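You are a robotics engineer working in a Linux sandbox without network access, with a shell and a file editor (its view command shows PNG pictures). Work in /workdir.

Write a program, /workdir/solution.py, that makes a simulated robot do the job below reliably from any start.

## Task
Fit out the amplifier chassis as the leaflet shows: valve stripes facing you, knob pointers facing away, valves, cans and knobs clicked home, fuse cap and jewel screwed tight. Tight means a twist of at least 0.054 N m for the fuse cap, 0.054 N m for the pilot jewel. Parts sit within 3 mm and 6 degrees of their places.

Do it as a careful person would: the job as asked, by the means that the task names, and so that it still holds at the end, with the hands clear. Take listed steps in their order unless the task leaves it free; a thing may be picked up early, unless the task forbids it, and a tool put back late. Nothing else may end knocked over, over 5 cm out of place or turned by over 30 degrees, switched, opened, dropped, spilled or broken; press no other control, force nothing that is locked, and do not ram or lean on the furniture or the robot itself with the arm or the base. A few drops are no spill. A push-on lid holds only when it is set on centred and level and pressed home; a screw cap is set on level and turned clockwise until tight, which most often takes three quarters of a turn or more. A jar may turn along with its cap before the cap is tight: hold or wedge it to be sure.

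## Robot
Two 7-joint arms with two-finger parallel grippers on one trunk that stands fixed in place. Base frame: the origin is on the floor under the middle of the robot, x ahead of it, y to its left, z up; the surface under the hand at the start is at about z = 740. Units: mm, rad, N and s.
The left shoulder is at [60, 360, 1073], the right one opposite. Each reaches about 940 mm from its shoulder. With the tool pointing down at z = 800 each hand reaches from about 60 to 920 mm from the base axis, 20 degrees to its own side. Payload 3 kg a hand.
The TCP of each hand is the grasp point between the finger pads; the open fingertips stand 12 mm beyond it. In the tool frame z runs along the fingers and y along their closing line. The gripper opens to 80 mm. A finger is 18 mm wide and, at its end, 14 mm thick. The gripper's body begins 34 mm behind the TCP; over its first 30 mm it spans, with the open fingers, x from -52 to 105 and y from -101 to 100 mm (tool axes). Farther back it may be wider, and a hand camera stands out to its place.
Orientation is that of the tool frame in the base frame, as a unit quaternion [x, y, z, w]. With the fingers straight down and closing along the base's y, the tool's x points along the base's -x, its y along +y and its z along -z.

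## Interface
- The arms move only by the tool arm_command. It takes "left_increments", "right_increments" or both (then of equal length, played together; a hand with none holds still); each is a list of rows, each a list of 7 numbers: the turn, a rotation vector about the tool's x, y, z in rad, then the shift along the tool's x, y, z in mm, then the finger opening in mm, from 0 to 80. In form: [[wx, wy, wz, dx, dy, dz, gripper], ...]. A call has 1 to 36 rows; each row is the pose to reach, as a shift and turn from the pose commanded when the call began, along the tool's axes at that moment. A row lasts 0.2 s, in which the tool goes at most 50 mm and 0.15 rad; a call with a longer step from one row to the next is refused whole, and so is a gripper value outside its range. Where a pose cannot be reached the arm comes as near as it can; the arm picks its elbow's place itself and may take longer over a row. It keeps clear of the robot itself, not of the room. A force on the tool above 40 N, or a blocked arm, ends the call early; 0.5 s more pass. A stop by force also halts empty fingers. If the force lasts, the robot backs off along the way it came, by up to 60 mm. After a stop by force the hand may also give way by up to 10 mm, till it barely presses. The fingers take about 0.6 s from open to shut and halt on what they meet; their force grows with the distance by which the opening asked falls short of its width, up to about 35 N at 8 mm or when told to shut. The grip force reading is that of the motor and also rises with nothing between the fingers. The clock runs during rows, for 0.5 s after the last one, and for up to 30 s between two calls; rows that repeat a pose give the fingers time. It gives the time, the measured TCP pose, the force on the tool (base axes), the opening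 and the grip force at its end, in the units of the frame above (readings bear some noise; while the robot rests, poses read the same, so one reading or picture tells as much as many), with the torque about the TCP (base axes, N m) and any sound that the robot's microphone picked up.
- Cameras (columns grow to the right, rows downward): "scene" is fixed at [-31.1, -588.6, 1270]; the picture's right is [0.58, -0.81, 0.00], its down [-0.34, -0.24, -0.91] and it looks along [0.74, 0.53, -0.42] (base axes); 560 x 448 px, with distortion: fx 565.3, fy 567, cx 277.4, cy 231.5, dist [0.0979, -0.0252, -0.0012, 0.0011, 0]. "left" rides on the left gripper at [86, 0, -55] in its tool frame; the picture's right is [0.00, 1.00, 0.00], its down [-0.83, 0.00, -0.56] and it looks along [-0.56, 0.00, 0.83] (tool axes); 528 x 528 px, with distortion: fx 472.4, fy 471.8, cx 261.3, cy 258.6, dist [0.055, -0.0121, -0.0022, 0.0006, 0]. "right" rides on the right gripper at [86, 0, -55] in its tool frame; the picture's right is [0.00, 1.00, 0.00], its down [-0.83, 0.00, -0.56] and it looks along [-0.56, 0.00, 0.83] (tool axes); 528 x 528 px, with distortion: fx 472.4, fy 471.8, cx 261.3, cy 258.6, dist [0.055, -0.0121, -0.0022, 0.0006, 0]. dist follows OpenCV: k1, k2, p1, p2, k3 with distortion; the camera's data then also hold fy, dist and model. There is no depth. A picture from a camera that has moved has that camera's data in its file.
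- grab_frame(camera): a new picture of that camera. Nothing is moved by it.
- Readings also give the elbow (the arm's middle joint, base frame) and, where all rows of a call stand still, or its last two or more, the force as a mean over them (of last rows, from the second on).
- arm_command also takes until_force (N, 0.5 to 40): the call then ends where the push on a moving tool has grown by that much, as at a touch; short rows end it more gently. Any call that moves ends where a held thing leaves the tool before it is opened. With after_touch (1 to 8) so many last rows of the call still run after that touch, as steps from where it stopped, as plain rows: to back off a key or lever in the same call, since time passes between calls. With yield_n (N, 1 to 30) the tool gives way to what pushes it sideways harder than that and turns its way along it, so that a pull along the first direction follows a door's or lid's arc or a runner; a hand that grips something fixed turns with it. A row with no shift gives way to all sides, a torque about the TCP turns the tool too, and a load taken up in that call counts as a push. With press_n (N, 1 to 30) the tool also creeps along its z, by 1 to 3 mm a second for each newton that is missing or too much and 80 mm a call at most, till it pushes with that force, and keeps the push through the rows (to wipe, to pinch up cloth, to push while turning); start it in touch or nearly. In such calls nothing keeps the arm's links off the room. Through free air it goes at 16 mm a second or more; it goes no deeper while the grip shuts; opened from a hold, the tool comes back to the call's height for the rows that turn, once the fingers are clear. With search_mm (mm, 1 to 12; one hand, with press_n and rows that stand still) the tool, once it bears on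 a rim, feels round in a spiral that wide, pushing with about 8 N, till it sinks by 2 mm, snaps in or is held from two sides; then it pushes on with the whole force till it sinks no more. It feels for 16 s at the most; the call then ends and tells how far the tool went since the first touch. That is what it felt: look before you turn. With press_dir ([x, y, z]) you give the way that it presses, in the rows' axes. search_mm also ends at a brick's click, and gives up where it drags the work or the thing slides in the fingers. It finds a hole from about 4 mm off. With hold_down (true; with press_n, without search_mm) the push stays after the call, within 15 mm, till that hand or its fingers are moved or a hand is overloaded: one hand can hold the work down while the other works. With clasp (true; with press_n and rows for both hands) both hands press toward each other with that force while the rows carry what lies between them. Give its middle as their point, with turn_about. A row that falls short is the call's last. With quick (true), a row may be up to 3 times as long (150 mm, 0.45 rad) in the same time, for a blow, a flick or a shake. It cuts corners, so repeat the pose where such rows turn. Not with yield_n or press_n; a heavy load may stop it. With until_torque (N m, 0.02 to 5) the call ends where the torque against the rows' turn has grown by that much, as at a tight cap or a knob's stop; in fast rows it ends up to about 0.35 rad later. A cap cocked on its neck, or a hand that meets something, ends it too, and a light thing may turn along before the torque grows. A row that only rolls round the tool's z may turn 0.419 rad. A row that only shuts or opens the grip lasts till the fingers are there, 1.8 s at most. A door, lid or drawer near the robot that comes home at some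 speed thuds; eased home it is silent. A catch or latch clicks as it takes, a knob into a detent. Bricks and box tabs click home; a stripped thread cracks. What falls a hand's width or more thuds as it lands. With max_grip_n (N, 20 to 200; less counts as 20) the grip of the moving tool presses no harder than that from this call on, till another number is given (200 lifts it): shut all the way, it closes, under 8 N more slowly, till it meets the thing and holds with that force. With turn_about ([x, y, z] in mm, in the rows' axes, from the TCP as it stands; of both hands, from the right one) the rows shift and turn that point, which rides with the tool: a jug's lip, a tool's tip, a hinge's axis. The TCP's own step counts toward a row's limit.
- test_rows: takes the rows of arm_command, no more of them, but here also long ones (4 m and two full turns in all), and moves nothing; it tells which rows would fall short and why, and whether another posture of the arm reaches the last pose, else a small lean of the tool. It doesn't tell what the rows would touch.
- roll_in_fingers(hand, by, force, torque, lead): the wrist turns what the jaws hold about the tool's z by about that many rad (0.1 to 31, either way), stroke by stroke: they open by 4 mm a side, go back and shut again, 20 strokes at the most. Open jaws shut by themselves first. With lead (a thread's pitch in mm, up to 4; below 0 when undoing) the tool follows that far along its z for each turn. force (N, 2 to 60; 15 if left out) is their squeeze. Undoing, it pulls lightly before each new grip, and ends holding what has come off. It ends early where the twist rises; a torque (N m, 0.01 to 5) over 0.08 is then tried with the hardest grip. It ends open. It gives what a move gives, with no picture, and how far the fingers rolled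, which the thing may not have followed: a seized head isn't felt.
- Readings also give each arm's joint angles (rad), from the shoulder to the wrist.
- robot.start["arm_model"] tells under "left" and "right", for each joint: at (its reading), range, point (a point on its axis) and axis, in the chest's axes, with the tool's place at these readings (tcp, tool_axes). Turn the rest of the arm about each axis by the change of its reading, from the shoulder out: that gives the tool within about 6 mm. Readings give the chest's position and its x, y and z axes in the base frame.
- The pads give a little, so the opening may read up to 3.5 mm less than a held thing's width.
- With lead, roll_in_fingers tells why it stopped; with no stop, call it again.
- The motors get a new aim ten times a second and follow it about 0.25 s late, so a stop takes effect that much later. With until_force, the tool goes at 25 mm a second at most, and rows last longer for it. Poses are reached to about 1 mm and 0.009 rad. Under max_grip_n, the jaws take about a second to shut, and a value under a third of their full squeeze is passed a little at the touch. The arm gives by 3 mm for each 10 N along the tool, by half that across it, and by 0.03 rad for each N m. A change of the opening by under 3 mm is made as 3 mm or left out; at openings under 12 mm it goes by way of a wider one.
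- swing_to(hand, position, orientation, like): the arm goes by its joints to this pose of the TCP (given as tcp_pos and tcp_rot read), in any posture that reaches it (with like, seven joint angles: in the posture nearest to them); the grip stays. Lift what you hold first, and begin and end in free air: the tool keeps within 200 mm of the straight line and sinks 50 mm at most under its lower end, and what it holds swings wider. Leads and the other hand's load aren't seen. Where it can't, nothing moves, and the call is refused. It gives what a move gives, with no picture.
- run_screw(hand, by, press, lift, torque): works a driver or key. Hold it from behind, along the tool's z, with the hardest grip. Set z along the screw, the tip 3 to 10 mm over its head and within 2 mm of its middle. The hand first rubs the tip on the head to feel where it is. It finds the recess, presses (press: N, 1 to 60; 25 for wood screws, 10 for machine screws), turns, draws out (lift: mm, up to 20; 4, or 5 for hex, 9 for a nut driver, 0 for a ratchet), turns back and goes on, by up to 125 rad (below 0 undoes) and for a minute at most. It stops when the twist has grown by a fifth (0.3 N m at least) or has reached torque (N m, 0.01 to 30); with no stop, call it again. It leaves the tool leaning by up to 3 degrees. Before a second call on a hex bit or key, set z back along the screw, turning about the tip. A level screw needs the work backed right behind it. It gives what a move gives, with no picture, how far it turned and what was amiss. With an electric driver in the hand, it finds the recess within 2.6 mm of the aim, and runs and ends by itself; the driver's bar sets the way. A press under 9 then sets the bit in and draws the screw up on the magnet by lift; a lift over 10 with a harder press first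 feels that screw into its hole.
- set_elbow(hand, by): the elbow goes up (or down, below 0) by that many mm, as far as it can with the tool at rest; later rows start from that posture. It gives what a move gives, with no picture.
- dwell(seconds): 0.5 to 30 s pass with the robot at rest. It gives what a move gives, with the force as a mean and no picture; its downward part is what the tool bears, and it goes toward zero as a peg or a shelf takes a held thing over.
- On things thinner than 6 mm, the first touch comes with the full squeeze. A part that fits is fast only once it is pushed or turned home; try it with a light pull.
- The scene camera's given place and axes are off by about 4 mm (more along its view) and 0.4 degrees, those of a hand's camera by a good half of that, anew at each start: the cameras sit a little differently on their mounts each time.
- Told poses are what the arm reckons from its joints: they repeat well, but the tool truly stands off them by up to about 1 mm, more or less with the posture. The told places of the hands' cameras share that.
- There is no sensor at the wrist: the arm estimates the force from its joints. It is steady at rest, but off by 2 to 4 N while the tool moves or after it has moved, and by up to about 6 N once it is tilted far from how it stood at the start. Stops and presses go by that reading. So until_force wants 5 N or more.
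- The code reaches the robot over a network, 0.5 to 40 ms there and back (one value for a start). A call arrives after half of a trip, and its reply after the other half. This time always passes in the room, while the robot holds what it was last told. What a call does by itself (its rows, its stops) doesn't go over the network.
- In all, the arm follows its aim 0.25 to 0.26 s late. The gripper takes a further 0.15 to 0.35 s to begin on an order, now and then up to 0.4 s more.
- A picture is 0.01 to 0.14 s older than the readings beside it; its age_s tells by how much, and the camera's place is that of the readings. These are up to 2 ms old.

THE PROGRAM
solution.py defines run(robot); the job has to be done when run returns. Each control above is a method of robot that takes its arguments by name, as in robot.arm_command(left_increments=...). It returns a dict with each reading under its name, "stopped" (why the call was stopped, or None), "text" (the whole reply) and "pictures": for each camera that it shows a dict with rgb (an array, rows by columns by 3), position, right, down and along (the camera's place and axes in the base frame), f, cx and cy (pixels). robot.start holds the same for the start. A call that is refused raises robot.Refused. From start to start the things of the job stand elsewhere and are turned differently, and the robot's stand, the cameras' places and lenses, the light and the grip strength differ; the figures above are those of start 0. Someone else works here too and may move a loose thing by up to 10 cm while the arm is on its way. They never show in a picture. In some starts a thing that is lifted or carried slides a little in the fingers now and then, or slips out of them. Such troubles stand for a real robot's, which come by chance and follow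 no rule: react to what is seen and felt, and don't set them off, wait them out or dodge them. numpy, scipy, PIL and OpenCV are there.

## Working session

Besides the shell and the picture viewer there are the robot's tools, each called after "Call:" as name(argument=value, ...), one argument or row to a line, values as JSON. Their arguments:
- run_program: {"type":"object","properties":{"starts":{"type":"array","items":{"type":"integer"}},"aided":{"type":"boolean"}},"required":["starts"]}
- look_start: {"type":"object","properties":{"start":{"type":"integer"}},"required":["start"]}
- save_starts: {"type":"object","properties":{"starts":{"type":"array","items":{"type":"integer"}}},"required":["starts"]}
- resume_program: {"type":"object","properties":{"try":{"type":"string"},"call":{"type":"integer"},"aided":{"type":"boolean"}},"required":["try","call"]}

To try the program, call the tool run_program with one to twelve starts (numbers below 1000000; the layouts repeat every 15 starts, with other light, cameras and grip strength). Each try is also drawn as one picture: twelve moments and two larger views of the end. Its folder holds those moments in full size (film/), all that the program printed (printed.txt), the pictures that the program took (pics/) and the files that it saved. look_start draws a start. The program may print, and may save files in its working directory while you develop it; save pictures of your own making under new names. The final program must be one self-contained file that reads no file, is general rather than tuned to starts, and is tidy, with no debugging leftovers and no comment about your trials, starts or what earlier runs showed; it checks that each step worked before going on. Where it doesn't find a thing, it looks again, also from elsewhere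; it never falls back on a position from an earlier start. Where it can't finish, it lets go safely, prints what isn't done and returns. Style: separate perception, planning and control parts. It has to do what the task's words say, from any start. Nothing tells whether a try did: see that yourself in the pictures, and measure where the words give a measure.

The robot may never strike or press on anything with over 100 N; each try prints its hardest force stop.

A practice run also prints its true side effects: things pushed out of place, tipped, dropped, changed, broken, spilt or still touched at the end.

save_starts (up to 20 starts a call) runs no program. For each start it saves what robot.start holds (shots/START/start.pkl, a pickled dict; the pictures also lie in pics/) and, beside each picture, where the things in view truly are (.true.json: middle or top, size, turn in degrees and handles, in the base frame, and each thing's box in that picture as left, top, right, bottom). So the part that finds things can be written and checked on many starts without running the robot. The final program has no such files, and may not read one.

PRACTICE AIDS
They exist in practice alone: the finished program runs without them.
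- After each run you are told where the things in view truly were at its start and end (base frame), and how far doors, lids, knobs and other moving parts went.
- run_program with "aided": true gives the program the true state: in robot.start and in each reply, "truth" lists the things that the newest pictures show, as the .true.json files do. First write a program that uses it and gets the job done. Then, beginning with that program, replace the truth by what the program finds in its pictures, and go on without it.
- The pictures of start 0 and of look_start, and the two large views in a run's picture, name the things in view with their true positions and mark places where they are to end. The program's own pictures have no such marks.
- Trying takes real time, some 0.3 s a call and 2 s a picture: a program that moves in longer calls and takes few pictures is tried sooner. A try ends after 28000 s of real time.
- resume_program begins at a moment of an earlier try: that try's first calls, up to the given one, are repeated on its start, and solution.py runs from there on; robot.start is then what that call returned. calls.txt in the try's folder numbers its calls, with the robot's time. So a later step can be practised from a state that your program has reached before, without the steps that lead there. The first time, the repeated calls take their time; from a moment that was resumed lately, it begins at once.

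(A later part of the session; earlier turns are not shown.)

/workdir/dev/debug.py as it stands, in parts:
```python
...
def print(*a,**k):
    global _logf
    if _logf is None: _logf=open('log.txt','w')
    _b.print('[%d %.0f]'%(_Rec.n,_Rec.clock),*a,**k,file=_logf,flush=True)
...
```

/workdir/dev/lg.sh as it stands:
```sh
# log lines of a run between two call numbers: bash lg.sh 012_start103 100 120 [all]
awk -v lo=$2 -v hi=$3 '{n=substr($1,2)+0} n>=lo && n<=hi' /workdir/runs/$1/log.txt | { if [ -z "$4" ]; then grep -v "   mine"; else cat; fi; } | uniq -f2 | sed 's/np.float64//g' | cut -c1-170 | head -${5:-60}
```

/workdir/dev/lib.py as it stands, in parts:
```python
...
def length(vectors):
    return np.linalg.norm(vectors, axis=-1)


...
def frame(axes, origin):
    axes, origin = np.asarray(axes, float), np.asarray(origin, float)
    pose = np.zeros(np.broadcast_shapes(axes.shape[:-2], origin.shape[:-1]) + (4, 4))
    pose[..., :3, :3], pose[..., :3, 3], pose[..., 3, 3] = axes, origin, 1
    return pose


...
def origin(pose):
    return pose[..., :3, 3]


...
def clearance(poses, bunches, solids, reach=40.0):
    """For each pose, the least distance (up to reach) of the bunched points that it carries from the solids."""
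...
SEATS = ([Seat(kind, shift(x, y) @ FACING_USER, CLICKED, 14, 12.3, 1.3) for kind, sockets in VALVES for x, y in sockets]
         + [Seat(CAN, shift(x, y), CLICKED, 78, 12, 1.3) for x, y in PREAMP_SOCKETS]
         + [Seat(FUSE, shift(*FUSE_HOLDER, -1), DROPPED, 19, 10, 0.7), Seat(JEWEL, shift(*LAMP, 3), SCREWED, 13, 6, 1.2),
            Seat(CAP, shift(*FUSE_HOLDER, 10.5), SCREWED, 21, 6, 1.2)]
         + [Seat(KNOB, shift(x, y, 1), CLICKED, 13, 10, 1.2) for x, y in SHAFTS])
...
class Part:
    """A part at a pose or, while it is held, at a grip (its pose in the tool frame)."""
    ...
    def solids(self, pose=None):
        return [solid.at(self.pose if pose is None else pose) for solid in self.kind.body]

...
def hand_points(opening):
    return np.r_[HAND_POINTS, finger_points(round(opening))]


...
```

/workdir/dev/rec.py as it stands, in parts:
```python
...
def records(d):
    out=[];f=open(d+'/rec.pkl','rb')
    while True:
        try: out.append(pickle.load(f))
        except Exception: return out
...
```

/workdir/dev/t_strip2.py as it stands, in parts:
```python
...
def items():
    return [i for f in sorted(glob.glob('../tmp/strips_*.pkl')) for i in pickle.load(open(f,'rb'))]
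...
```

```bash
cd /workdir/dev && python3 - <<'EOF'
from rec import records
import numpy as np
n=0
for name,kw,r in records('/workdir/runs/014_start114'):
    if 'refused' in r: continue
    if name!='start': n+=1
    for t in r.get('truth') or []:
        if t['name']=='pilot jewel' and name=='grab_frame' and n>720: print(n,{k:v for k,v in t.items() if k!='name'})
    if 724<n<736 and name=='arm_command': print('   ',n,np.round(r['left_tcp_pos'],1),r['left_opening'],r['left_force'],r['left_wrist_torque'],r['stopped'])
EOF
rm -f ../tmp/m.png; python3 rv.py 420 3 014_start114 722 724 783 014_start118 $(grep "SEATED pilot" ../runs/014_start118/log.txt | sed 's/\[\([0-9]*\) .*/\1/') 014_start120 $(grep "SEATED pilot" ../runs/014_start120/log.txt | sed 's/\[\([0-9]*\) .*/\1/')
```

```text
722 {'centre': [498.0, -142.0, 833.0], 'size': [19.0, 19.0, 20.0], 'yaw': -167.0, 'tilt': 0, 'foot_top_z': [823.0, 843.0]}
724 {'centre': [478.0, 25.0, 839.0], 'size': [19.0, 19.0, 20.0], 'yaw': 4.0, 'tilt': 0, 'foot_top_z': [829.0, 849.0]}
    725 [478.   26.6 842.7] 18.7 [0.7, -1.5, -2.1] [0.11, -0.09, 0.02] None
    726 [479.4  27.  842.1] 18.7 [-0.1, -0.9, -2.2] [-0.07, -0.2, 0.0] None
    727 [479.3  26.9 841.9] 18.7 [0.4, -1.0, -2.0] [-0.07, -0.14, 0.0] None
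    728 [478.4  25.3 828.7] 18.7 [-0.2, -0.6, -1.5] [-0.04, -0.28, -0.12] stopped in row 7 (left hand): the force on the tool changed by as much as was asked; the commanded pose now lies on the row's line, as far along as the tool got
    729 [478.4  25.3 828.7] 18.7 [0.1, -1.4, -1.1] [-0.02, -0.27, -0.06] stopped in row 2 (left hand): the force on the tool changed by as much as was asked; the commanded pose now lies on the row's line, as far along as the tool got
    730 [478.4  25.4 828.4] 19.1 [1.6, 0.1, -2.1] [-0.06, 0.08, 0.22] None
    731 [478.4  25.4 828.4] 28.1 [1.7, 0.5, -2.2] [-0.07, 0.09, 0.2] None
    732 [478.2  24.8 828.7] 28.1 [0.8, 0.4, -1.2] [-0.13, -0.07, 0.1] None
    733 [478.   24.9 828.6] 20.2 [0.9, 0.7, -1.3] [-0.15, -0.06, 0.08] None
    734 [477.9  25.5 828.3] 20.2 [-2.4, 1.0, -0.9] [0.07, -0.21, -0.09] None
    735 [478.7  24.9 828.7] 28.1 [0.1, 1.1, -2.0] [-0.17, -0.13, 0.04] None
783 {'centre': [479.0, 25.0, 820.0], 'size': [19.0, 19.0, 20.0], 'yaw': -37.0, 'tilt': 0, 'foot_top_z': [810.0, 830.0]}
787 {'centre': [479.0, 25.0, 820.0], 'size': [19.0, 19.0, 20.0], 'yaw': -37.0, 'tilt': 0, 'foot_top_z': [810.0, 830.0]}
791 {'centre': [479.0, 25.0, 820.0], 'size': [19.0, 19.0, 20.0], 'yaw': -37.0, 'tilt': 0, 'foot_top_z': [810.0, 830.0]}
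793 {'centre': [479.0, 25.0, 820.0], 'size': [19.0, 19.0, 20.0], 'yaw': -37.0, 'tilt': 0, 'foot_top_z': [810.0, 830.0]}
798 {'centre': [479.0, 25.0, 820.0], 'size': [19.0, 19.0, 20.0], 'yaw': -37.0, 'tilt': 0, 'foot_top_z': [810.0, 830.0]}
802 {'centre': [479.0, 25.0, 820.0], 'size': [19.0, 19.0, 20.0], 'yaw': -37.0, 'tilt': 0, 'foot_top_z': [810.0, 830.0]}
804 {'centre': [479.0, 25.0, 820.0], 'size': [19.0, 19.0, 20.0], 'yaw': -37.0, 'tilt': 0, 'foot_top_z': [810.0, 830.0]}
806 {'centre': [479.0, 25.0, 820.0], 'size': [19.0, 19.0, 20.0], 'yaw': -37.0, 'tilt': 0, 'foot_top_z': [810.0, 830.0]}
809 {'centre': [479.0, 25.0, 820.0], 'size': [19.0, 19.0, 20.0], 'yaw': -37.0, 'tilt': 0, 'foot_top_z': [810.0, 830.0]}
813 {'centre': [479.0, 25.0, 820.0], 'size': [19.0, 19.0, 20.0], 'yaw': -37.0, 'tilt': 0, 'foot_top_z': [810.0, 830.0]}
816 {'centre': [479.0, 25.0, 820.0], 'size': [19.0, 19.0, 20.0], 'yaw': -37.0, 'tilt': 0, 'foot_top_z': [810.0, 830.0]}
821 {'centre': [479.0, 25.0, 820.0], 'size': [19.0, 19.0, 20.0], 'yaw': -37.0, 'tilt': 0, 'foot_top_z': [810.0, 830.0]}
823 {'centre': [479.0, 25.0, 820.0], 'size': [19.0, 19.0, 20.0], 'yaw': -37.0, 'tilt': 0, 'foot_top_z': [810.0, 830.0]}
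832 {'centre': [479.0, 25.0, 820.0], 'size': [19.0, 19.0, 20.0], 'yaw': -37.0, 'tilt': 0, 'foot_top_z': [810.0, 830.0]}
834 {'centre': [479.0, 25.0, 820.0], 'size': [19.0, 19.0, 20.0], 'yaw': -37.0, 'tilt': 0, 'foot_top_z': [810.0, 830.0]}
837 {'centre': [479.0, 25.0, 820.0], 'size': [19.0, 19.0, 20.0], 'yaw': -37.0, 'tilt': 0, 'foot_top_z': [810.0, 830.0]}
844 {'centre': [479.0, 25.0, 820.0], 'size': [19.0, 19.0, 20.0], 'yaw': -37.0, 'tilt': 0, 'foot_top_z': [810.0, 830.0]}
846 {'centre': [479.0, 25.0, 820.0], 'size': [19.0, 19.0, 20.0], 'yaw': -37.0, 'tilt': 0, 'foot_top_z': [810.0, 830.0]}
953 {'centre': [478.0, 25.0, 820.0], 'size': [19.0, 19.0, 20.0], 'yaw': -37.0, 'tilt': 0, 'foot_top_z': [810.0, 830.0]}
957 {'centre': [478.0, 25.0, 820.0], 'size': [19.0, 19.0, 20.0], 'yaw': -37.0, 'tilt': 0, 'foot_top_z': [810.0, 830.0]}
960 {'centre': [478.0, 25.0, 820.0], 'size': [19.0, 19.0, 20.0], 'yaw': -37.0, 'tilt': 0, 'foot_top_z': [810.0, 830.0]}
965 {'centre': [478.0, 25.0, 820.0], 'size': [19.0, 19.0, 20.0], 'yaw': -37.0, 'tilt': 0, 'foot_top_z': [810.0, 830.0]}
971 {'centre': [478.0, 25.0, 820.0], 'size': [19.0, 19.0, 20.0], 'yaw': -37.0, 'tilt': 0, 'foot_top_z': [810.0, 830.0]}
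973 {'centre': [478.0, 25.0, 820.0], 'size': [19.0, 19.0, 20.0], 'yaw': -37.0, 'tilt': 0, 'foot_top_z': [810.0, 830.0]}
983 {'centre': [478.0, 25.0, 820.0], 'size': [19.0, 19.0, 20.0], 'yaw': -37.0, 'tilt': 0, 'foot_top_z': [810.0, 830.0]}
986 {'centre': [478.0, 25.0, 820.0], 'size': [19.0, 19.0, 20.0], 'yaw': -37.0, 'tilt': 0, 'foot_top_z': [810.0, 830.0]}
988 {'centre': [478.0, 25.0, 820.0], 'size': [19.0, 19.0, 20.0], 'yaw': -37.0, 'tilt': 0, 'foot_top_z': [810.0, 830.0]}
990 {'centre': [478.0, 25.0, 820.0], 'size': [19.0, 19.0, 20.0], 'yaw': -37.0, 'tilt': 0, 'foot_top_z': [810.0, 830.0]}
992 {'centre': [478.0, 25.0, 820.0], 'size': [19.0, 19.0, 20.0], 'yaw': -37.0, 'tilt': 0, 'foot_top_z': [810.0, 830.0]}
995 {'centre': [478.0, 25.0, 820.0], 'size': [19.0, 19.0, 20.0], 'yaw': -37.0, 'tilt': 0, 'foot_top_z': [810.0, 830.0]}
997 {'centre': [478.0, 25.0, 820.0], 'size': [19.0, 19.0, 20.0], 'yaw': -37.0, 'tilt': 0, 'foot_top_z': [810.0, 830.0]}
999 {'centre': [478.0, 25.0, 820.0], 'size': [19.0, 19.0, 20.0], 'yaw': -37.0, 'tilt': 0, 'foot_top_z': [810.0, 830.0]}
1001 {'centre': [478.0, 25.0, 820.0], 'size': [19.0, 19.0, 20.0], 'yaw': -37.0, 'tilt': 0, 'foot_top_z': [810.0, 830.0]}
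1005 {'centre': [478.0, 25.0, 820.0], 'size': [19.0, 19.0, 20.0], 'yaw': -37.0, 'tilt': 0, 'foot_top_z': [810.0, 830.0]}
1007 {'centre': [478.0, 25.0, 820.0], 'size': [19.0, 19.0, 20.0], 'yaw': -37.0, 'tilt': 0, 'foot_top_z': [810.0, 830.0]}
1016 {'centre': [478.0, 25.0, 820.0], 'size': [19.0, 19.0, 20.0], 'yaw': -37.0, 'tilt': 0, 'foot_top_z': [810.0, 830.0]}
1019 {'centre': [478.0, 25.0, 820.0], 'size': [19.0, 19.0, 20.0], 'yaw': -37.0, 'tilt': 0, 'foot_top_z': [810.0, 830.0]}
1025 {'centre': [478.0, 25.0, 820.0], 'size': [19.0, 19.0, 20.0], 'yaw': -37.0, 'tilt': 0, 'foot_top_z': [810.0, 830.0]}
1030 {'centre': [478.0, 25.0, 820.0], 'size': [19.0, 19.0, 20.0], 'yaw': -37.0, 'tilt': 0, 'foot_top_z': [810.0, 830.0]}
1032 {'centre': [478.0, 25.0, 820.0], 'size': [19.0, 19.0, 20.0], 'yaw': -37.0, 'tilt': 0, 'foot_top_z': [810.0, 830.0]}
1042 {'centre': [478.0, 25.0, 820.0], 'size': [19.0, 19.0, 20.0], 'yaw': -37.0, 'tilt': 0, 'foot_top_z': [810.0, 830.0]}
1045 {'centre': [478.0, 25.0, 820.0], 'size': [19.0, 19.0, 20.0], 'yaw': -37.0, 'tilt': 0, 'foot_top_z': [810.0, 830.0]}
1047 {'centre': [478.0, 25.0, 820.0], 'size': [19.0, 19.0, 20.0], 'yaw': -37.0, 'tilt': 0, 'foot_top_z': [810.0, 830.0]}
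1050 {'centre': [478.0, 25.0, 820.0], 'size': [19.0, 19.0, 20.0], 'yaw': -37.0, 'tilt': 0, 'foot_top_z': [810.0, 830.0]}
1057 {'centre': [478.0, 25.0, 820.0], 'size': [19.0, 19.0, 20.0], 'yaw': -37.0, 'tilt': 0, 'foot_top_z': [810.0, 830.0]}
1059 {'centre': [478.0, 25.0, 820.0], 'size': [19.0, 19.0, 20.0], 'yaw': -37.0, 'tilt': 0, 'foot_top_z': [810.0, 830.0]}
1066 {'centre': [478.0, 25.0, 820.0], 'size': [19.0, 19.0, 20.0], 'yaw': -37.0, 'tilt': 0, 'foot_top_z': [810.0, 830.0]}
1068 {'centre': [478.0, 25.0, 820.0], 'size': [19.0, 19.0, 20.0], 'yaw': -37.0, 'tilt': 0, 'foot_top_z': [810.0, 830.0]}
1073 {'centre': [478.0, 25.0, 820.0], 'size': [19.0, 19.0, 20.0], 'yaw': -37.0, 'tilt': 0, 'foot_top_z': [810.0, 830.0]}
1078 {'centre': [478.0, 25.0, 820.0], 'size': [19.0, 19.0, 20.0], 'yaw': -37.0, 'tilt': 0, 'foot_top_z': [810.0, 830.0]}
1080 {'centre': [478.0, 25.0, 820.0], 'size': [19.0, 19.0, 20.0], 'yaw': -37.0, 'tilt': 0, 'foot_top_z': [810.0, 830.0]}
1092 {'centre': [478.0, 25.0, 820.0], 'size': [19.0, 19.0, 20.0], 'yaw': -37.0, 'tilt': 0, 'foot_top_z': [810.0, 830.0]}
1095 {'centre': [478.0, 25.0, 820.0], 'size': [19.0, 19.0, 20.0], 'yaw': -37.0, 'tilt': 0, 'foot_top_z': [810.0, 830.0]}
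1097 {'centre': [478.0, 25.0, 820.0], 'size': [19.0, 19.0, 20.0], 'yaw': -37.0, 'tilt': 0, 'foot_top_z': [810.0, 830.0]}
1100 {'centre': [478.0, 25.0, 820.0], 'size': [19.0, 19.0, 20.0], 'yaw': -37.0, 'tilt': 0, 'foot_top_z': [810.0, 830.0]}
1107 {'centre': [478.0, 25.0, 820.0], 'size': [19.0, 19.0, 20.0], 'yaw': -37.0, 'tilt': 0, 'foot_top_z': [810.0, 830.0]}
1109 {'centre': [478.0, 25.0, 820.0], 'size': [19.0, 19.0, 20.0], 'yaw': -37.0, 'tilt': 0, 'foot_top_z': [810.0, 830.0]}
1118 {'centre': [478.0, 25.0, 820.0], 'size': [19.0, 19.0, 20.0], 'yaw': -37.0, 'tilt': 0, 'foot_top_z': [810.0, 830.0]}
1121 {'centre': [478.0, 25.0, 820.0], 'size': [19.0, 19.0, 20.0], 'yaw': -37.0, 'tilt': 0, 'foot_top_z': [810.0, 830.0]}
1128 {'centre': [478.0, 25.0, 820.0], 'size': [19.0, 19.0, 20.0], 'yaw': -37.0, 'tilt': 0, 'foot_top_z': [810.0, 830.0]}
1135 {'centre': [478.0, 25.0, 820.0], 'size': [19.0, 19.0, 20.0], 'yaw': -37.0, 'tilt': 0, 'foot_top_z': [810.0, 830.0]}
1138 {'centre': [478.0, 25.0, 820.0], 'size': [19.0, 19.0, 20.0], 'yaw': -37.0, 'tilt': 0, 'foot_top_z': [810.0, 830.0]}
1147 {'centre': [478.0, 25.0, 820.0], 'size': [19.0, 19.0, 20.0], 'yaw': -37.0, 'tilt': 0, 'foot_top_z': [810.0, 830.0]}
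1149 {'centre': [478.0, 25.0, 820.0], 'size': [19.0, 19.0, 20.0], 'yaw': -37.0, 'tilt': 0, 'foot_top_z': [810.0, 830.0]}
1152 {'centre': [478.0, 25.0, 820.0], 'size': [19.0, 19.0, 20.0], 'yaw': -37.0, 'tilt': 0, 'foot_top_z': [810.0, 830.0]}
1159 {'centre': [478.0, 25.0, 820.0], 'size': [19.0, 19.0, 20.0], 'yaw': -37.0, 'tilt': 0, 'foot_top_z': [810.0, 830.0]}
1163 {'centre': [478.0, 25.0, 820.0], 'size': [19.0, 19.0, 20.0], 'yaw': -37.0, 'tilt': 0, 'foot_top_z': [810.0, 830.0]}
1165 {'centre': [478.0, 25.0, 820.0], 'size': [19.0, 19.0, 20.0], 'yaw': -37.0, 'tilt': 0, 'foot_top_z': [810.0, 830.0]}
1167 {'centre': [478.0, 25.0, 820.0], 'size': [19.0, 19.0, 20.0], 'yaw': -37.0, 'tilt': 0, 'foot_top_z': [810.0, 830.0]}
1170 {'centre': [478.0, 25.0, 820.0], 'size': [19.0, 19.0, 20.0], 'yaw': -37.0, 'tilt': 0, 'foot_top_z': [810.0, 830.0]}
1174 {'centre': [478.0, 25.0, 820.0], 'size': [19.0, 19.0, 20.0], 'yaw': -37.0, 'tilt': 0, 'foot_top_z': [810.0, 830.0]}
1176 {'centre': [478.0, 25.0, 820.0], 'size': [19.0, 19.0, 20.0], 'yaw': -37.0, 'tilt': 0, 'foot_top_z': [810.0, 830.0]}
1178 {'centre': [478.0, 25.0, 820.0], 'size': [19.0, 19.0, 20.0], 'yaw': -37.0, 'tilt': 0, 'foot_top_z': [810.0, 830.0]}
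1180 {'centre': [478.0, 25.0, 820.0], 'size': [19.0, 19.0, 20.0], 'yaw': -37.0, 'tilt': 0, 'foot_top_z': [810.0, 830.0]}
1182 {'centre': [478.0, 25.0, 820.0], 'size': [19.0, 19.0, 20.0], 'yaw': -37.0, 'tilt': 0, 'foot_top_z': [810.0, 830.0]}
1185 {'centre': [478.0, 25.0, 820.0], 'size': [19.0, 19.0, 20.0], 'yaw': -37.0, 'tilt': 0, 'foot_top_z': [810.0, 830.0]}
1188 {'centre': [478.0, 25.0, 820.0], 'size': [19.0, 19.0, 20.0], 'yaw': -37.0, 'tilt': 0, 'foot_top_z': [810.0, 830.0]}
1193 {'centre': [478.0, 25.0, 820.0], 'size': [19.0, 19.0, 20.0], 'yaw': -37.0, 'tilt': 0, 'foot_top_z': [810.0, 830.0]}
1195 {'centre': [478.0, 25.0, 820.0], 'size': [19.0, 19.0, 20.0], 'yaw': -37.0, 'tilt': 0, 'foot_top_z': [810.0, 830.0]}
1205 {'centre': [478.0, 25.0, 820.0], 'size': [19.0, 19.0, 20.0], 'yaw': -37.0, 'tilt': 0, 'foot_top_z': [810.0, 830.0]}
```

View /workdir/tmp/m.png

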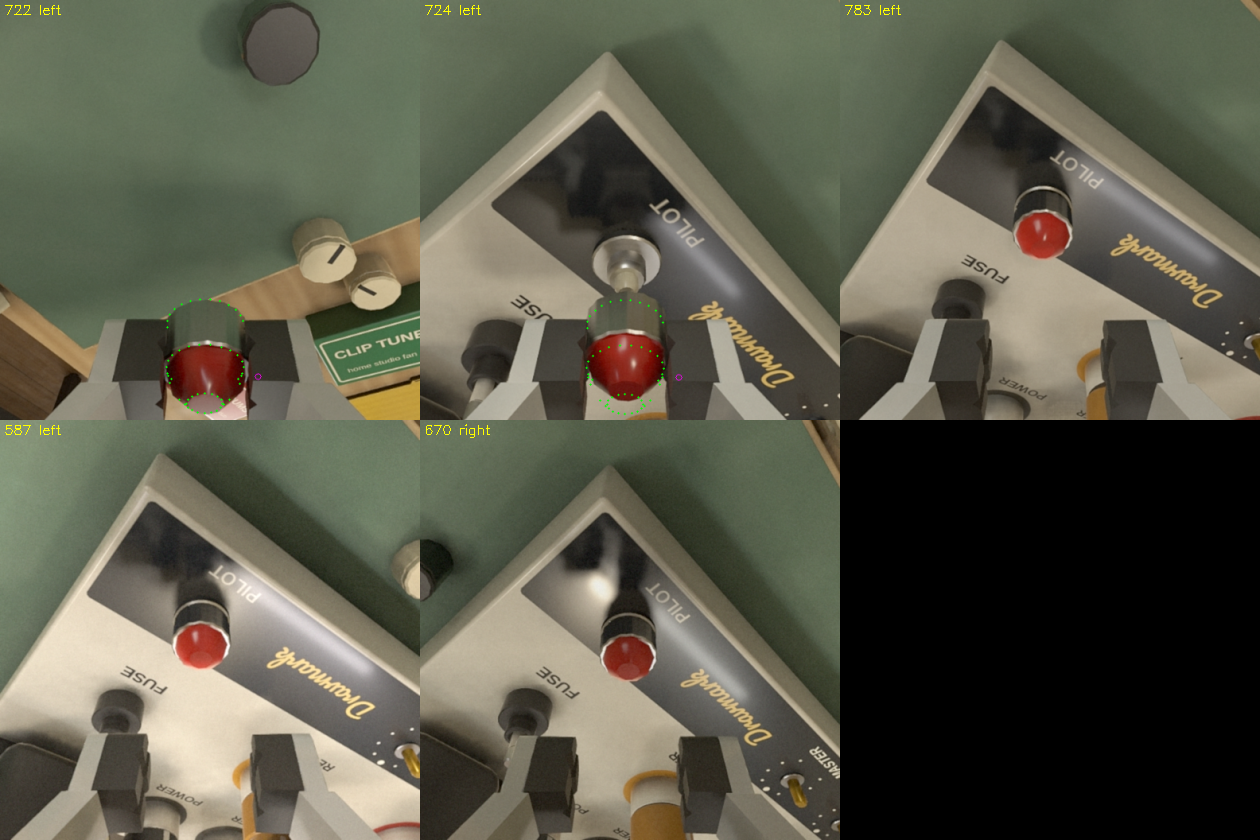

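```bash
cd /workdir/dev && cat > t_trace.py <<'EOF'
# changes of the true state of seated things: t_trace.py RUN
from rec import records
import numpy as np,sys,glob
for d in sorted(glob.glob(f'/workdir/runs/{sys.argv[1]}*')):
    n=0; last={}; out=[]
    for name,kw,r in records(d):
        if 'refused' in r: continue
        if name!='start': n+=1
        if name!='grab_frame': continue
        for t in r.get('truth') or []:
            c=t['centre']
            if t['name'] in ('rectifier valve','pilot jewel','fuse cap','power valve','preamp valve','screening can','pointer knob') and 812<c[2]<865 and t['tilt']<12:
                key=next((k for k in last if k[0]==t['name'] and abs(k[1]-c[0])<6 and abs(k[2]-c[1])<6),None); v=(c[2],t['tilt'],t['yaw'])
                if key is None: last[(t['name'],c[0],c[1])]=[v,1]; continue
                if last[key][1]>2 and (abs(v[0]-last[key][0][0])>=1 or abs(v[1]-last[key][0][1])>=2 or abs(v[2]-last[key][0][2])>=2): out.append((n,t['name'].split()[0],c[:2],last[key][0],v))
                last[key]=[v,last[key][1]+1]
    print(d[-3:],len(out),out[:8])
EOF
python3 t_trace.py 014 | cut -c1-900
```

```text
112 1 [(552, 'preamp', [591.0, 135.0], (844.0, 2, -90.0), (845.0, 1, -90.0))]
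113 3 [(624, 'preamp', [640.0, 215.0], (844.0, 1, -90.0), (845.0, 1, -90.0)), (752, 'fuse', [551.0, -184.0], (835.0, 2, -136.0), (835.0, 0, -137.0)), (906, 'preamp', [640.0, 215.0], (845.0, 1, -90.0), (844.0, 0, -90.0))]
114 2 [(783, 'rectifier', [544.0, 119.0], (850.0, 1, -90.0), (851.0, 5, -90.0)), (953, 'rectifier', [542.0, 119.0], (851.0, 5, -90.0), (852.0, 2, -90.0))]
115 0 []
116 0 []
117 0 []
118 2 [(712, 'rectifier', [493.0, -81.0], (850.0, 1, -90.0), (851.0, 5, -90.0)), (970, 'rectifier', [493.0, -81.0], (851.0, 5, -90.0), (852.0, 4, -90.0))]
119 1 [(199, 'power', [563.0, 2.0], (858.0, 2, -90.0), (859.0, 2, -90.0))]
120 1 [(834, 'pointer', [578.0, 180.0], (841.0, 0, -90.0), (815.0, 0, -92.0))]
121 1 [(1068, 'rectifier', [495.0, -76.0], (850.0, 1, -91.0), (851.0, 2, -91.0))]
```

```bash
cd /workdir/dev && cat > t_near.py <<'EOF'
# how near the hand came to fitted parts: t_near.py RUN [limit]
from lib import *; from rec import records; import sys,glob
lim=float(sys.argv[2]) if len(sys.argv)>2 else 2.5
for d in sorted(glob.glob(f'/workdir/runs/{sys.argv[1]}*')):
    n=0; base={}; fitted=[]; best={}
    for name,kw,r in records(d):
        if name=='view': base[r['side']]=r['base']; fitted=r['fitted']; continue
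        if 'refused' in r or name=='start': continue
        n+=1
        side=kw.get('hand') or next((k.split('_')[0] for k in kw if k.endswith('increments')),None)
        if side not in base or not fitted: continue
        T=base[side]@frame(Rotation.from_quat(r[side+'_tcp_rot']).as_matrix(),r[side+'_tcp_pos'])
        if origin(T)[2]>170: continue
        for i in fitted:
            s=SEATS[i]
            if length((origin(T)-origin(s.pose))[:2])<20: continue
            c=clearance(T[None],hand_points(r[side+'_opening']),Part(s.kind,s.pose).solids(),10)[0]
            k=(len(fitted),i)
            if c<lim and c<best.get(k,(9,))[0]: best[k]=(round(c,1),n,name[:4])
    print(d[-3:],{k:(float(v[0]),*v[1:]) for k,v in best.items()})
EOF
python3 t_near.py 014
```

```text
112 {(10, 4): (-0.7, 666, 'roll')}
113 {}
114 {(10, 4): (-6.8, 776, 'roll')}
115 {}
116 {(11, 4): (2.0, 738, 'arm_'), (12, 7): (2.4, 908, 'arm_')}
117 {(6, 0): (2.2, 480, 'arm_'), (11, 4): (1.2, 829, 'roll'), (12, 8): (2.2, 856, 'arm_'), (12, 7): (1.7, 861, 'arm_')}
118 {(10, 4): (-5.5, 580, 'roll'), (11, 4): (-9.1, 705, 'roll'), (12, 7): (1.9, 750, 'arm_')}
119 {}
120 {}
121 {(11, 4): (-4.6, 1061, 'roll'), (12, 7): (0.8, 1092, 'arm_')}
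```

```bash
cd /workdir/dev && sed -n '4,75p' ../runs/014_start115/log.txt | grep -v elbow | cut -c1-200 | sed 's/np.float64//g'
```

```text
[48 74] ===== power valve at (62, 84)
[53 113]    mine power [-160.   209.   -36.9] ax [1.0, 0.03, 0.03] mk ?1 | err [-0.2 -0.1 -0.2] true yaw 92.0 tilt 89 my tilt 88
[53 113] PICK ('right', 's18 p-90 r0', (46.8), 'cost 2.7 effort 1.1')
[57 126] track agree 0.56 colour 0.55 moved [ 0.3 -0.1 -0.3]
[60 130] descent short 0.3
[61 132] take right power valve opening 30.7
[63 134] grip right 1 agree 0.54 moved [-0.8 -0.2  0.6] 1.9 deg s19 p-92 r0
[63 134]    mine power [-160.1  209.1   32.2] ax [1.0, 0.02, 0.01] mk ?-7 | err [-0.3 -0.1 -1.1] true yaw 92.0 tilt 89 my tilt 89
[63 134] visits ['s87 p0 r0', 's87 p0 r-38', 's87 p0 r-12']
[66 138]    >> arm_command ['stopped in row 7 (right hand): the held thing left the tool; the commanded pose is now the measured one']
[66 138] power valve at (62, 84): the power valve left the right hand
[90 191]    mine power [153.4 308.4 -36.6] ax [0.08, -1.0, 0.0] mk ?-86 | err [0.2 0.9 0. ] true yaw 2.0 tilt 91 my tilt 90
[90 191] PICK ('left', 's39 p75 r-180', (46.8), 'cost 7.7 effort 4.5')
[93 211] track agree 0.42 colour 0.66 moved [-0.   0.5 -0.8]
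[97 216] descent short 0.9
[98 218] take left power valve opening 31.7
[99 219]    >> arm_command ['stopped in row 7 (left hand): the held thing left the tool; the commanded pose is now the measured one']
[100 219] grip left 1 agree 0.25 moved [-1.9 -0.  -1.9] 1.1 deg s36 p76 r-180
[100 219]    mine power [154.4 305.6  34. ] ax [0.09, -1.0, -0.02] mk ?87 | err [  1.2 -16.9  71.1] true yaw 1.0 tilt 91 my tilt 91
[101 255] power valve at (62, 84): the power valve left the left hand
[131 338]    mine power [154.6 322.6 -36.6] ax [0.09, -1.0, 0.01] mk ?-85 | err [1.5 0.1 0.1] true yaw 1.0 tilt 91 my tilt 90
[131 338] PICK ('left', 's52 p90 r180', (46.8), 'cost 3.9 effort 2.1')
[134 355] track agree 0.44 colour 0.67 moved [-0.7  0.3 -0.8]
[136 358] descent short 0.5
[137 360] take left power valve opening 31.5
[138 362]    >> arm_command ['stopped in row 6 (left hand): the held thing left the tool; the commanded pose is now the measured one']
[138 362] power valve at (62, 84): the power valve left the left hand
[165 439] power valve at (62, 84): the power valve is not where it was
[188 499]    mine power [148.8 366.8 -36.7] ax [0.11, -0.99, 0.01] mk ?-85 | err [ 1.2  0.4 -0.1] true yaw 2.0 tilt 91 my tilt 89
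[188 499] PICK ('left', 's87 p90 r-180', (46.8), 'cost 3.8 effort 2.1')
[191 510] track agree 0.44 colour 0.60 moved [-0.3  0.3 -0.6]
[193 513] descent short 0.5
[194 515] take left power valve opening 30.4
[196 517] grip left 1 agree 0.48 moved [-0.5  0.1  0.8] 2.7 deg s86 p93 r-180
[196 517]    mine power [148.  366.8  31.5] ax [0.11, -0.99, -0.05] mk ?98 | err [ 0.2  0.3 -1.4] true yaw 3.0 tilt 91 my tilt 93
[196 517] visits ['s24 p90 r0', 's24 p90 r45', 's24 p90 r-45']
[201 529] grip left 2 agree 0.46 moved [ 0.  -0.   0.1] 0.3 deg s86 p93 r-180
[201 529]    mine power [-110.7  -71.   113.4] ax [0.01, -0.03, -1.0] mk ?-160 | err [ 0.2 -1.8  0.5] true yaw 111.0 tilt 179 my tilt 178
[201 529] visits ['s24 p90 r-90', 's24 p90 r-45', 's24 p135 r0']
[205 532] grip left 2 agree 0.47 moved [-0.   0.1 -0.4] 0.4 deg s86 p93 r110
[205 532]    mine power [-110.8  -70.6  113.3] ax [0.01, -0.03, -1.0] mk ?-160 | err [ 0.1 -1.4  0.5] true yaw 111.0 tilt 179 my tilt 178
[210 538] take right power valve opening 30.7
[215 546] grip right 1 agree 0.49 moved [ 0.4  0.  -1. ] 1.4 deg s24 p88 r-90
[215 546]    mine power [-110.9  -71.6  113.6] ax [0.02, -0.05, -1.0] mk ?-160 | err [ 0.9 -2.2  0.3] true yaw 111.0 tilt 179 my tilt 177
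[215 546] visits ['s87 p0 r-38', 's87 p0 r38', 's87 p0 r0']
[220 557] grip right 2 agree 0.50 moved [-0.9  0.   2.5] 2.6 deg s23 p91 r-90
[220 557]    mine power [-109.5  -73.9  106.7] ax [0.0, 0.95, 0.31] mk ?-0 | err [0.3 1.4 0.4] true yaw 83.0 tilt 72 my tilt 72
[225 564] take left power valve opening 31.7
[230 570] grip left 1 agree 0.58 moved [-0.1  0.4  0.5] 0.5 deg s87 p1 r-38
[230 570]    mine power [-109.5  -74.3  106.4] ax [0.0, 0.95, 0.31] mk -1 | err [ 0.3 -0.1  0.5] true yaw 83.0 tilt 72 my tilt 72
[232 577] grip left 1 agree 0.57 moved [-0.5 -0.1  0.4] 0.1 deg s88 p1 r-36
[232 577]    mine power [62.8 84.4 78.7] ax [-0.0, 0.0, 1.0] mk -180 | err [ 0.3 -0.2 -0.2] true yaw -91.0 tilt 0 my tilt 0
[237 582] touch at 10.4 nudge (0, 0) [0.6 1.5 1.2]
[238 584]    >> arm_command ['heard: snap']
[238 584]    pressing [-6.1  1.5 24.4] [-0.02, 0.24, 0.19]
[239 586] pressed 0 to -0.1 ['heard: snap'] [-0.8 -1.5  7.7]
[242 589] SEATED power valve at (62, 84) agree 0.48 off [-0.3 -0.1  0.4] tilt 0.6 yaw 1.5
```

View /workdir/runs/014_start115/film.png

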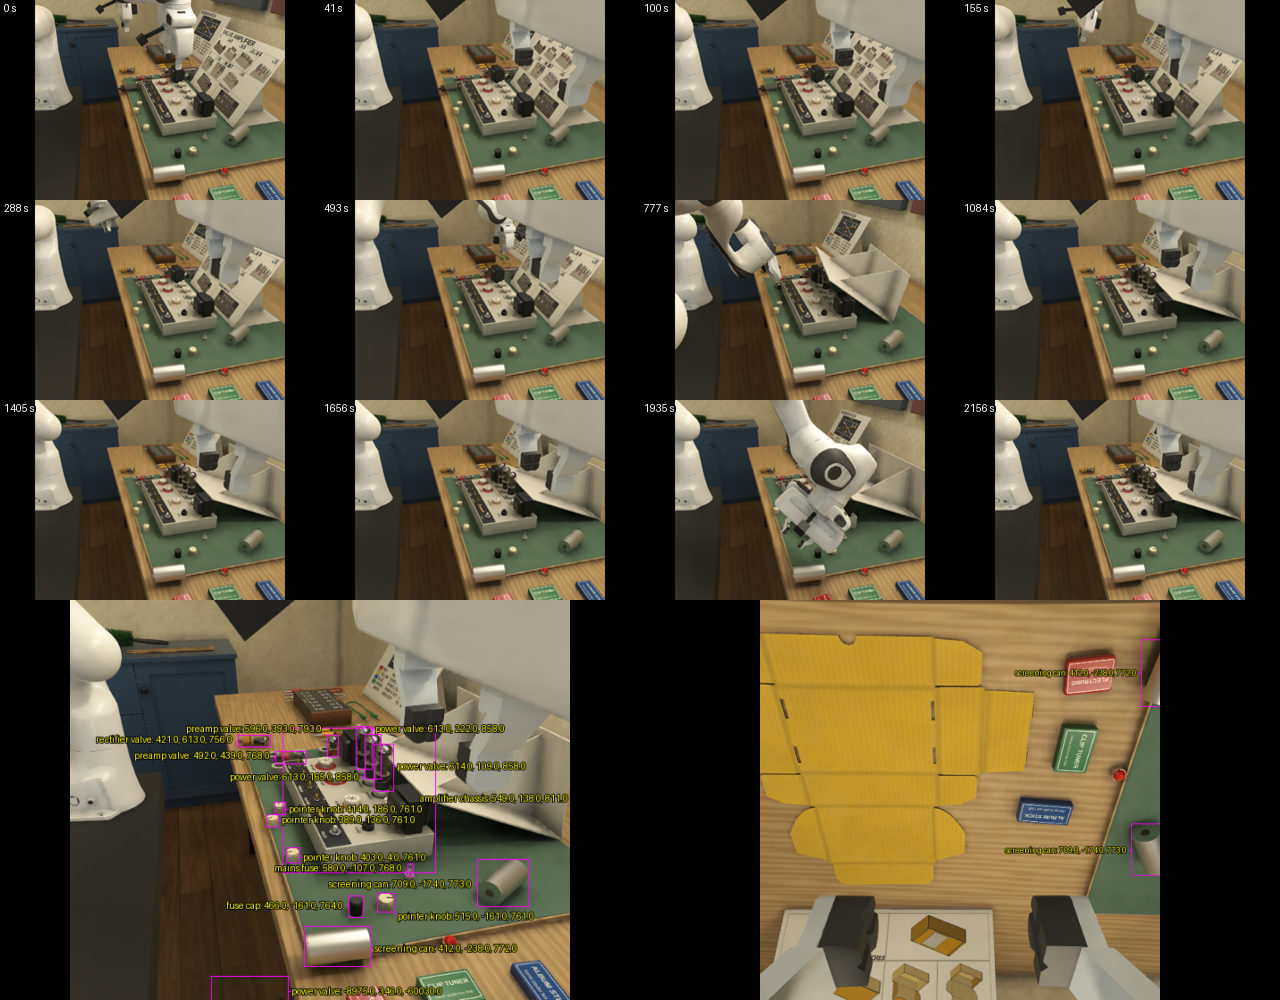

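```bash
cd /workdir; wc -l dev/src/*.py
```

```text
    18 dev/src/00_head.py
   203 dev/src/10_geometry.py
   165 dev/src/20_model.py
   169 dev/src/30_view.py
   212 dev/src/32_fit.py
   292 dev/src/34_find.py
   128 dev/src/36_marks.py
    97 dev/src/38_scene.py
   235 dev/src/40_planning.py
   202 dev/src/42_grasps.py
   115 dev/src/44_moves.py
   127 dev/src/50_control.py
   149 dev/src/55_bench.py
   256 dev/src/60_skills.py
   114 dev/src/70_task.py
  2482 total
```

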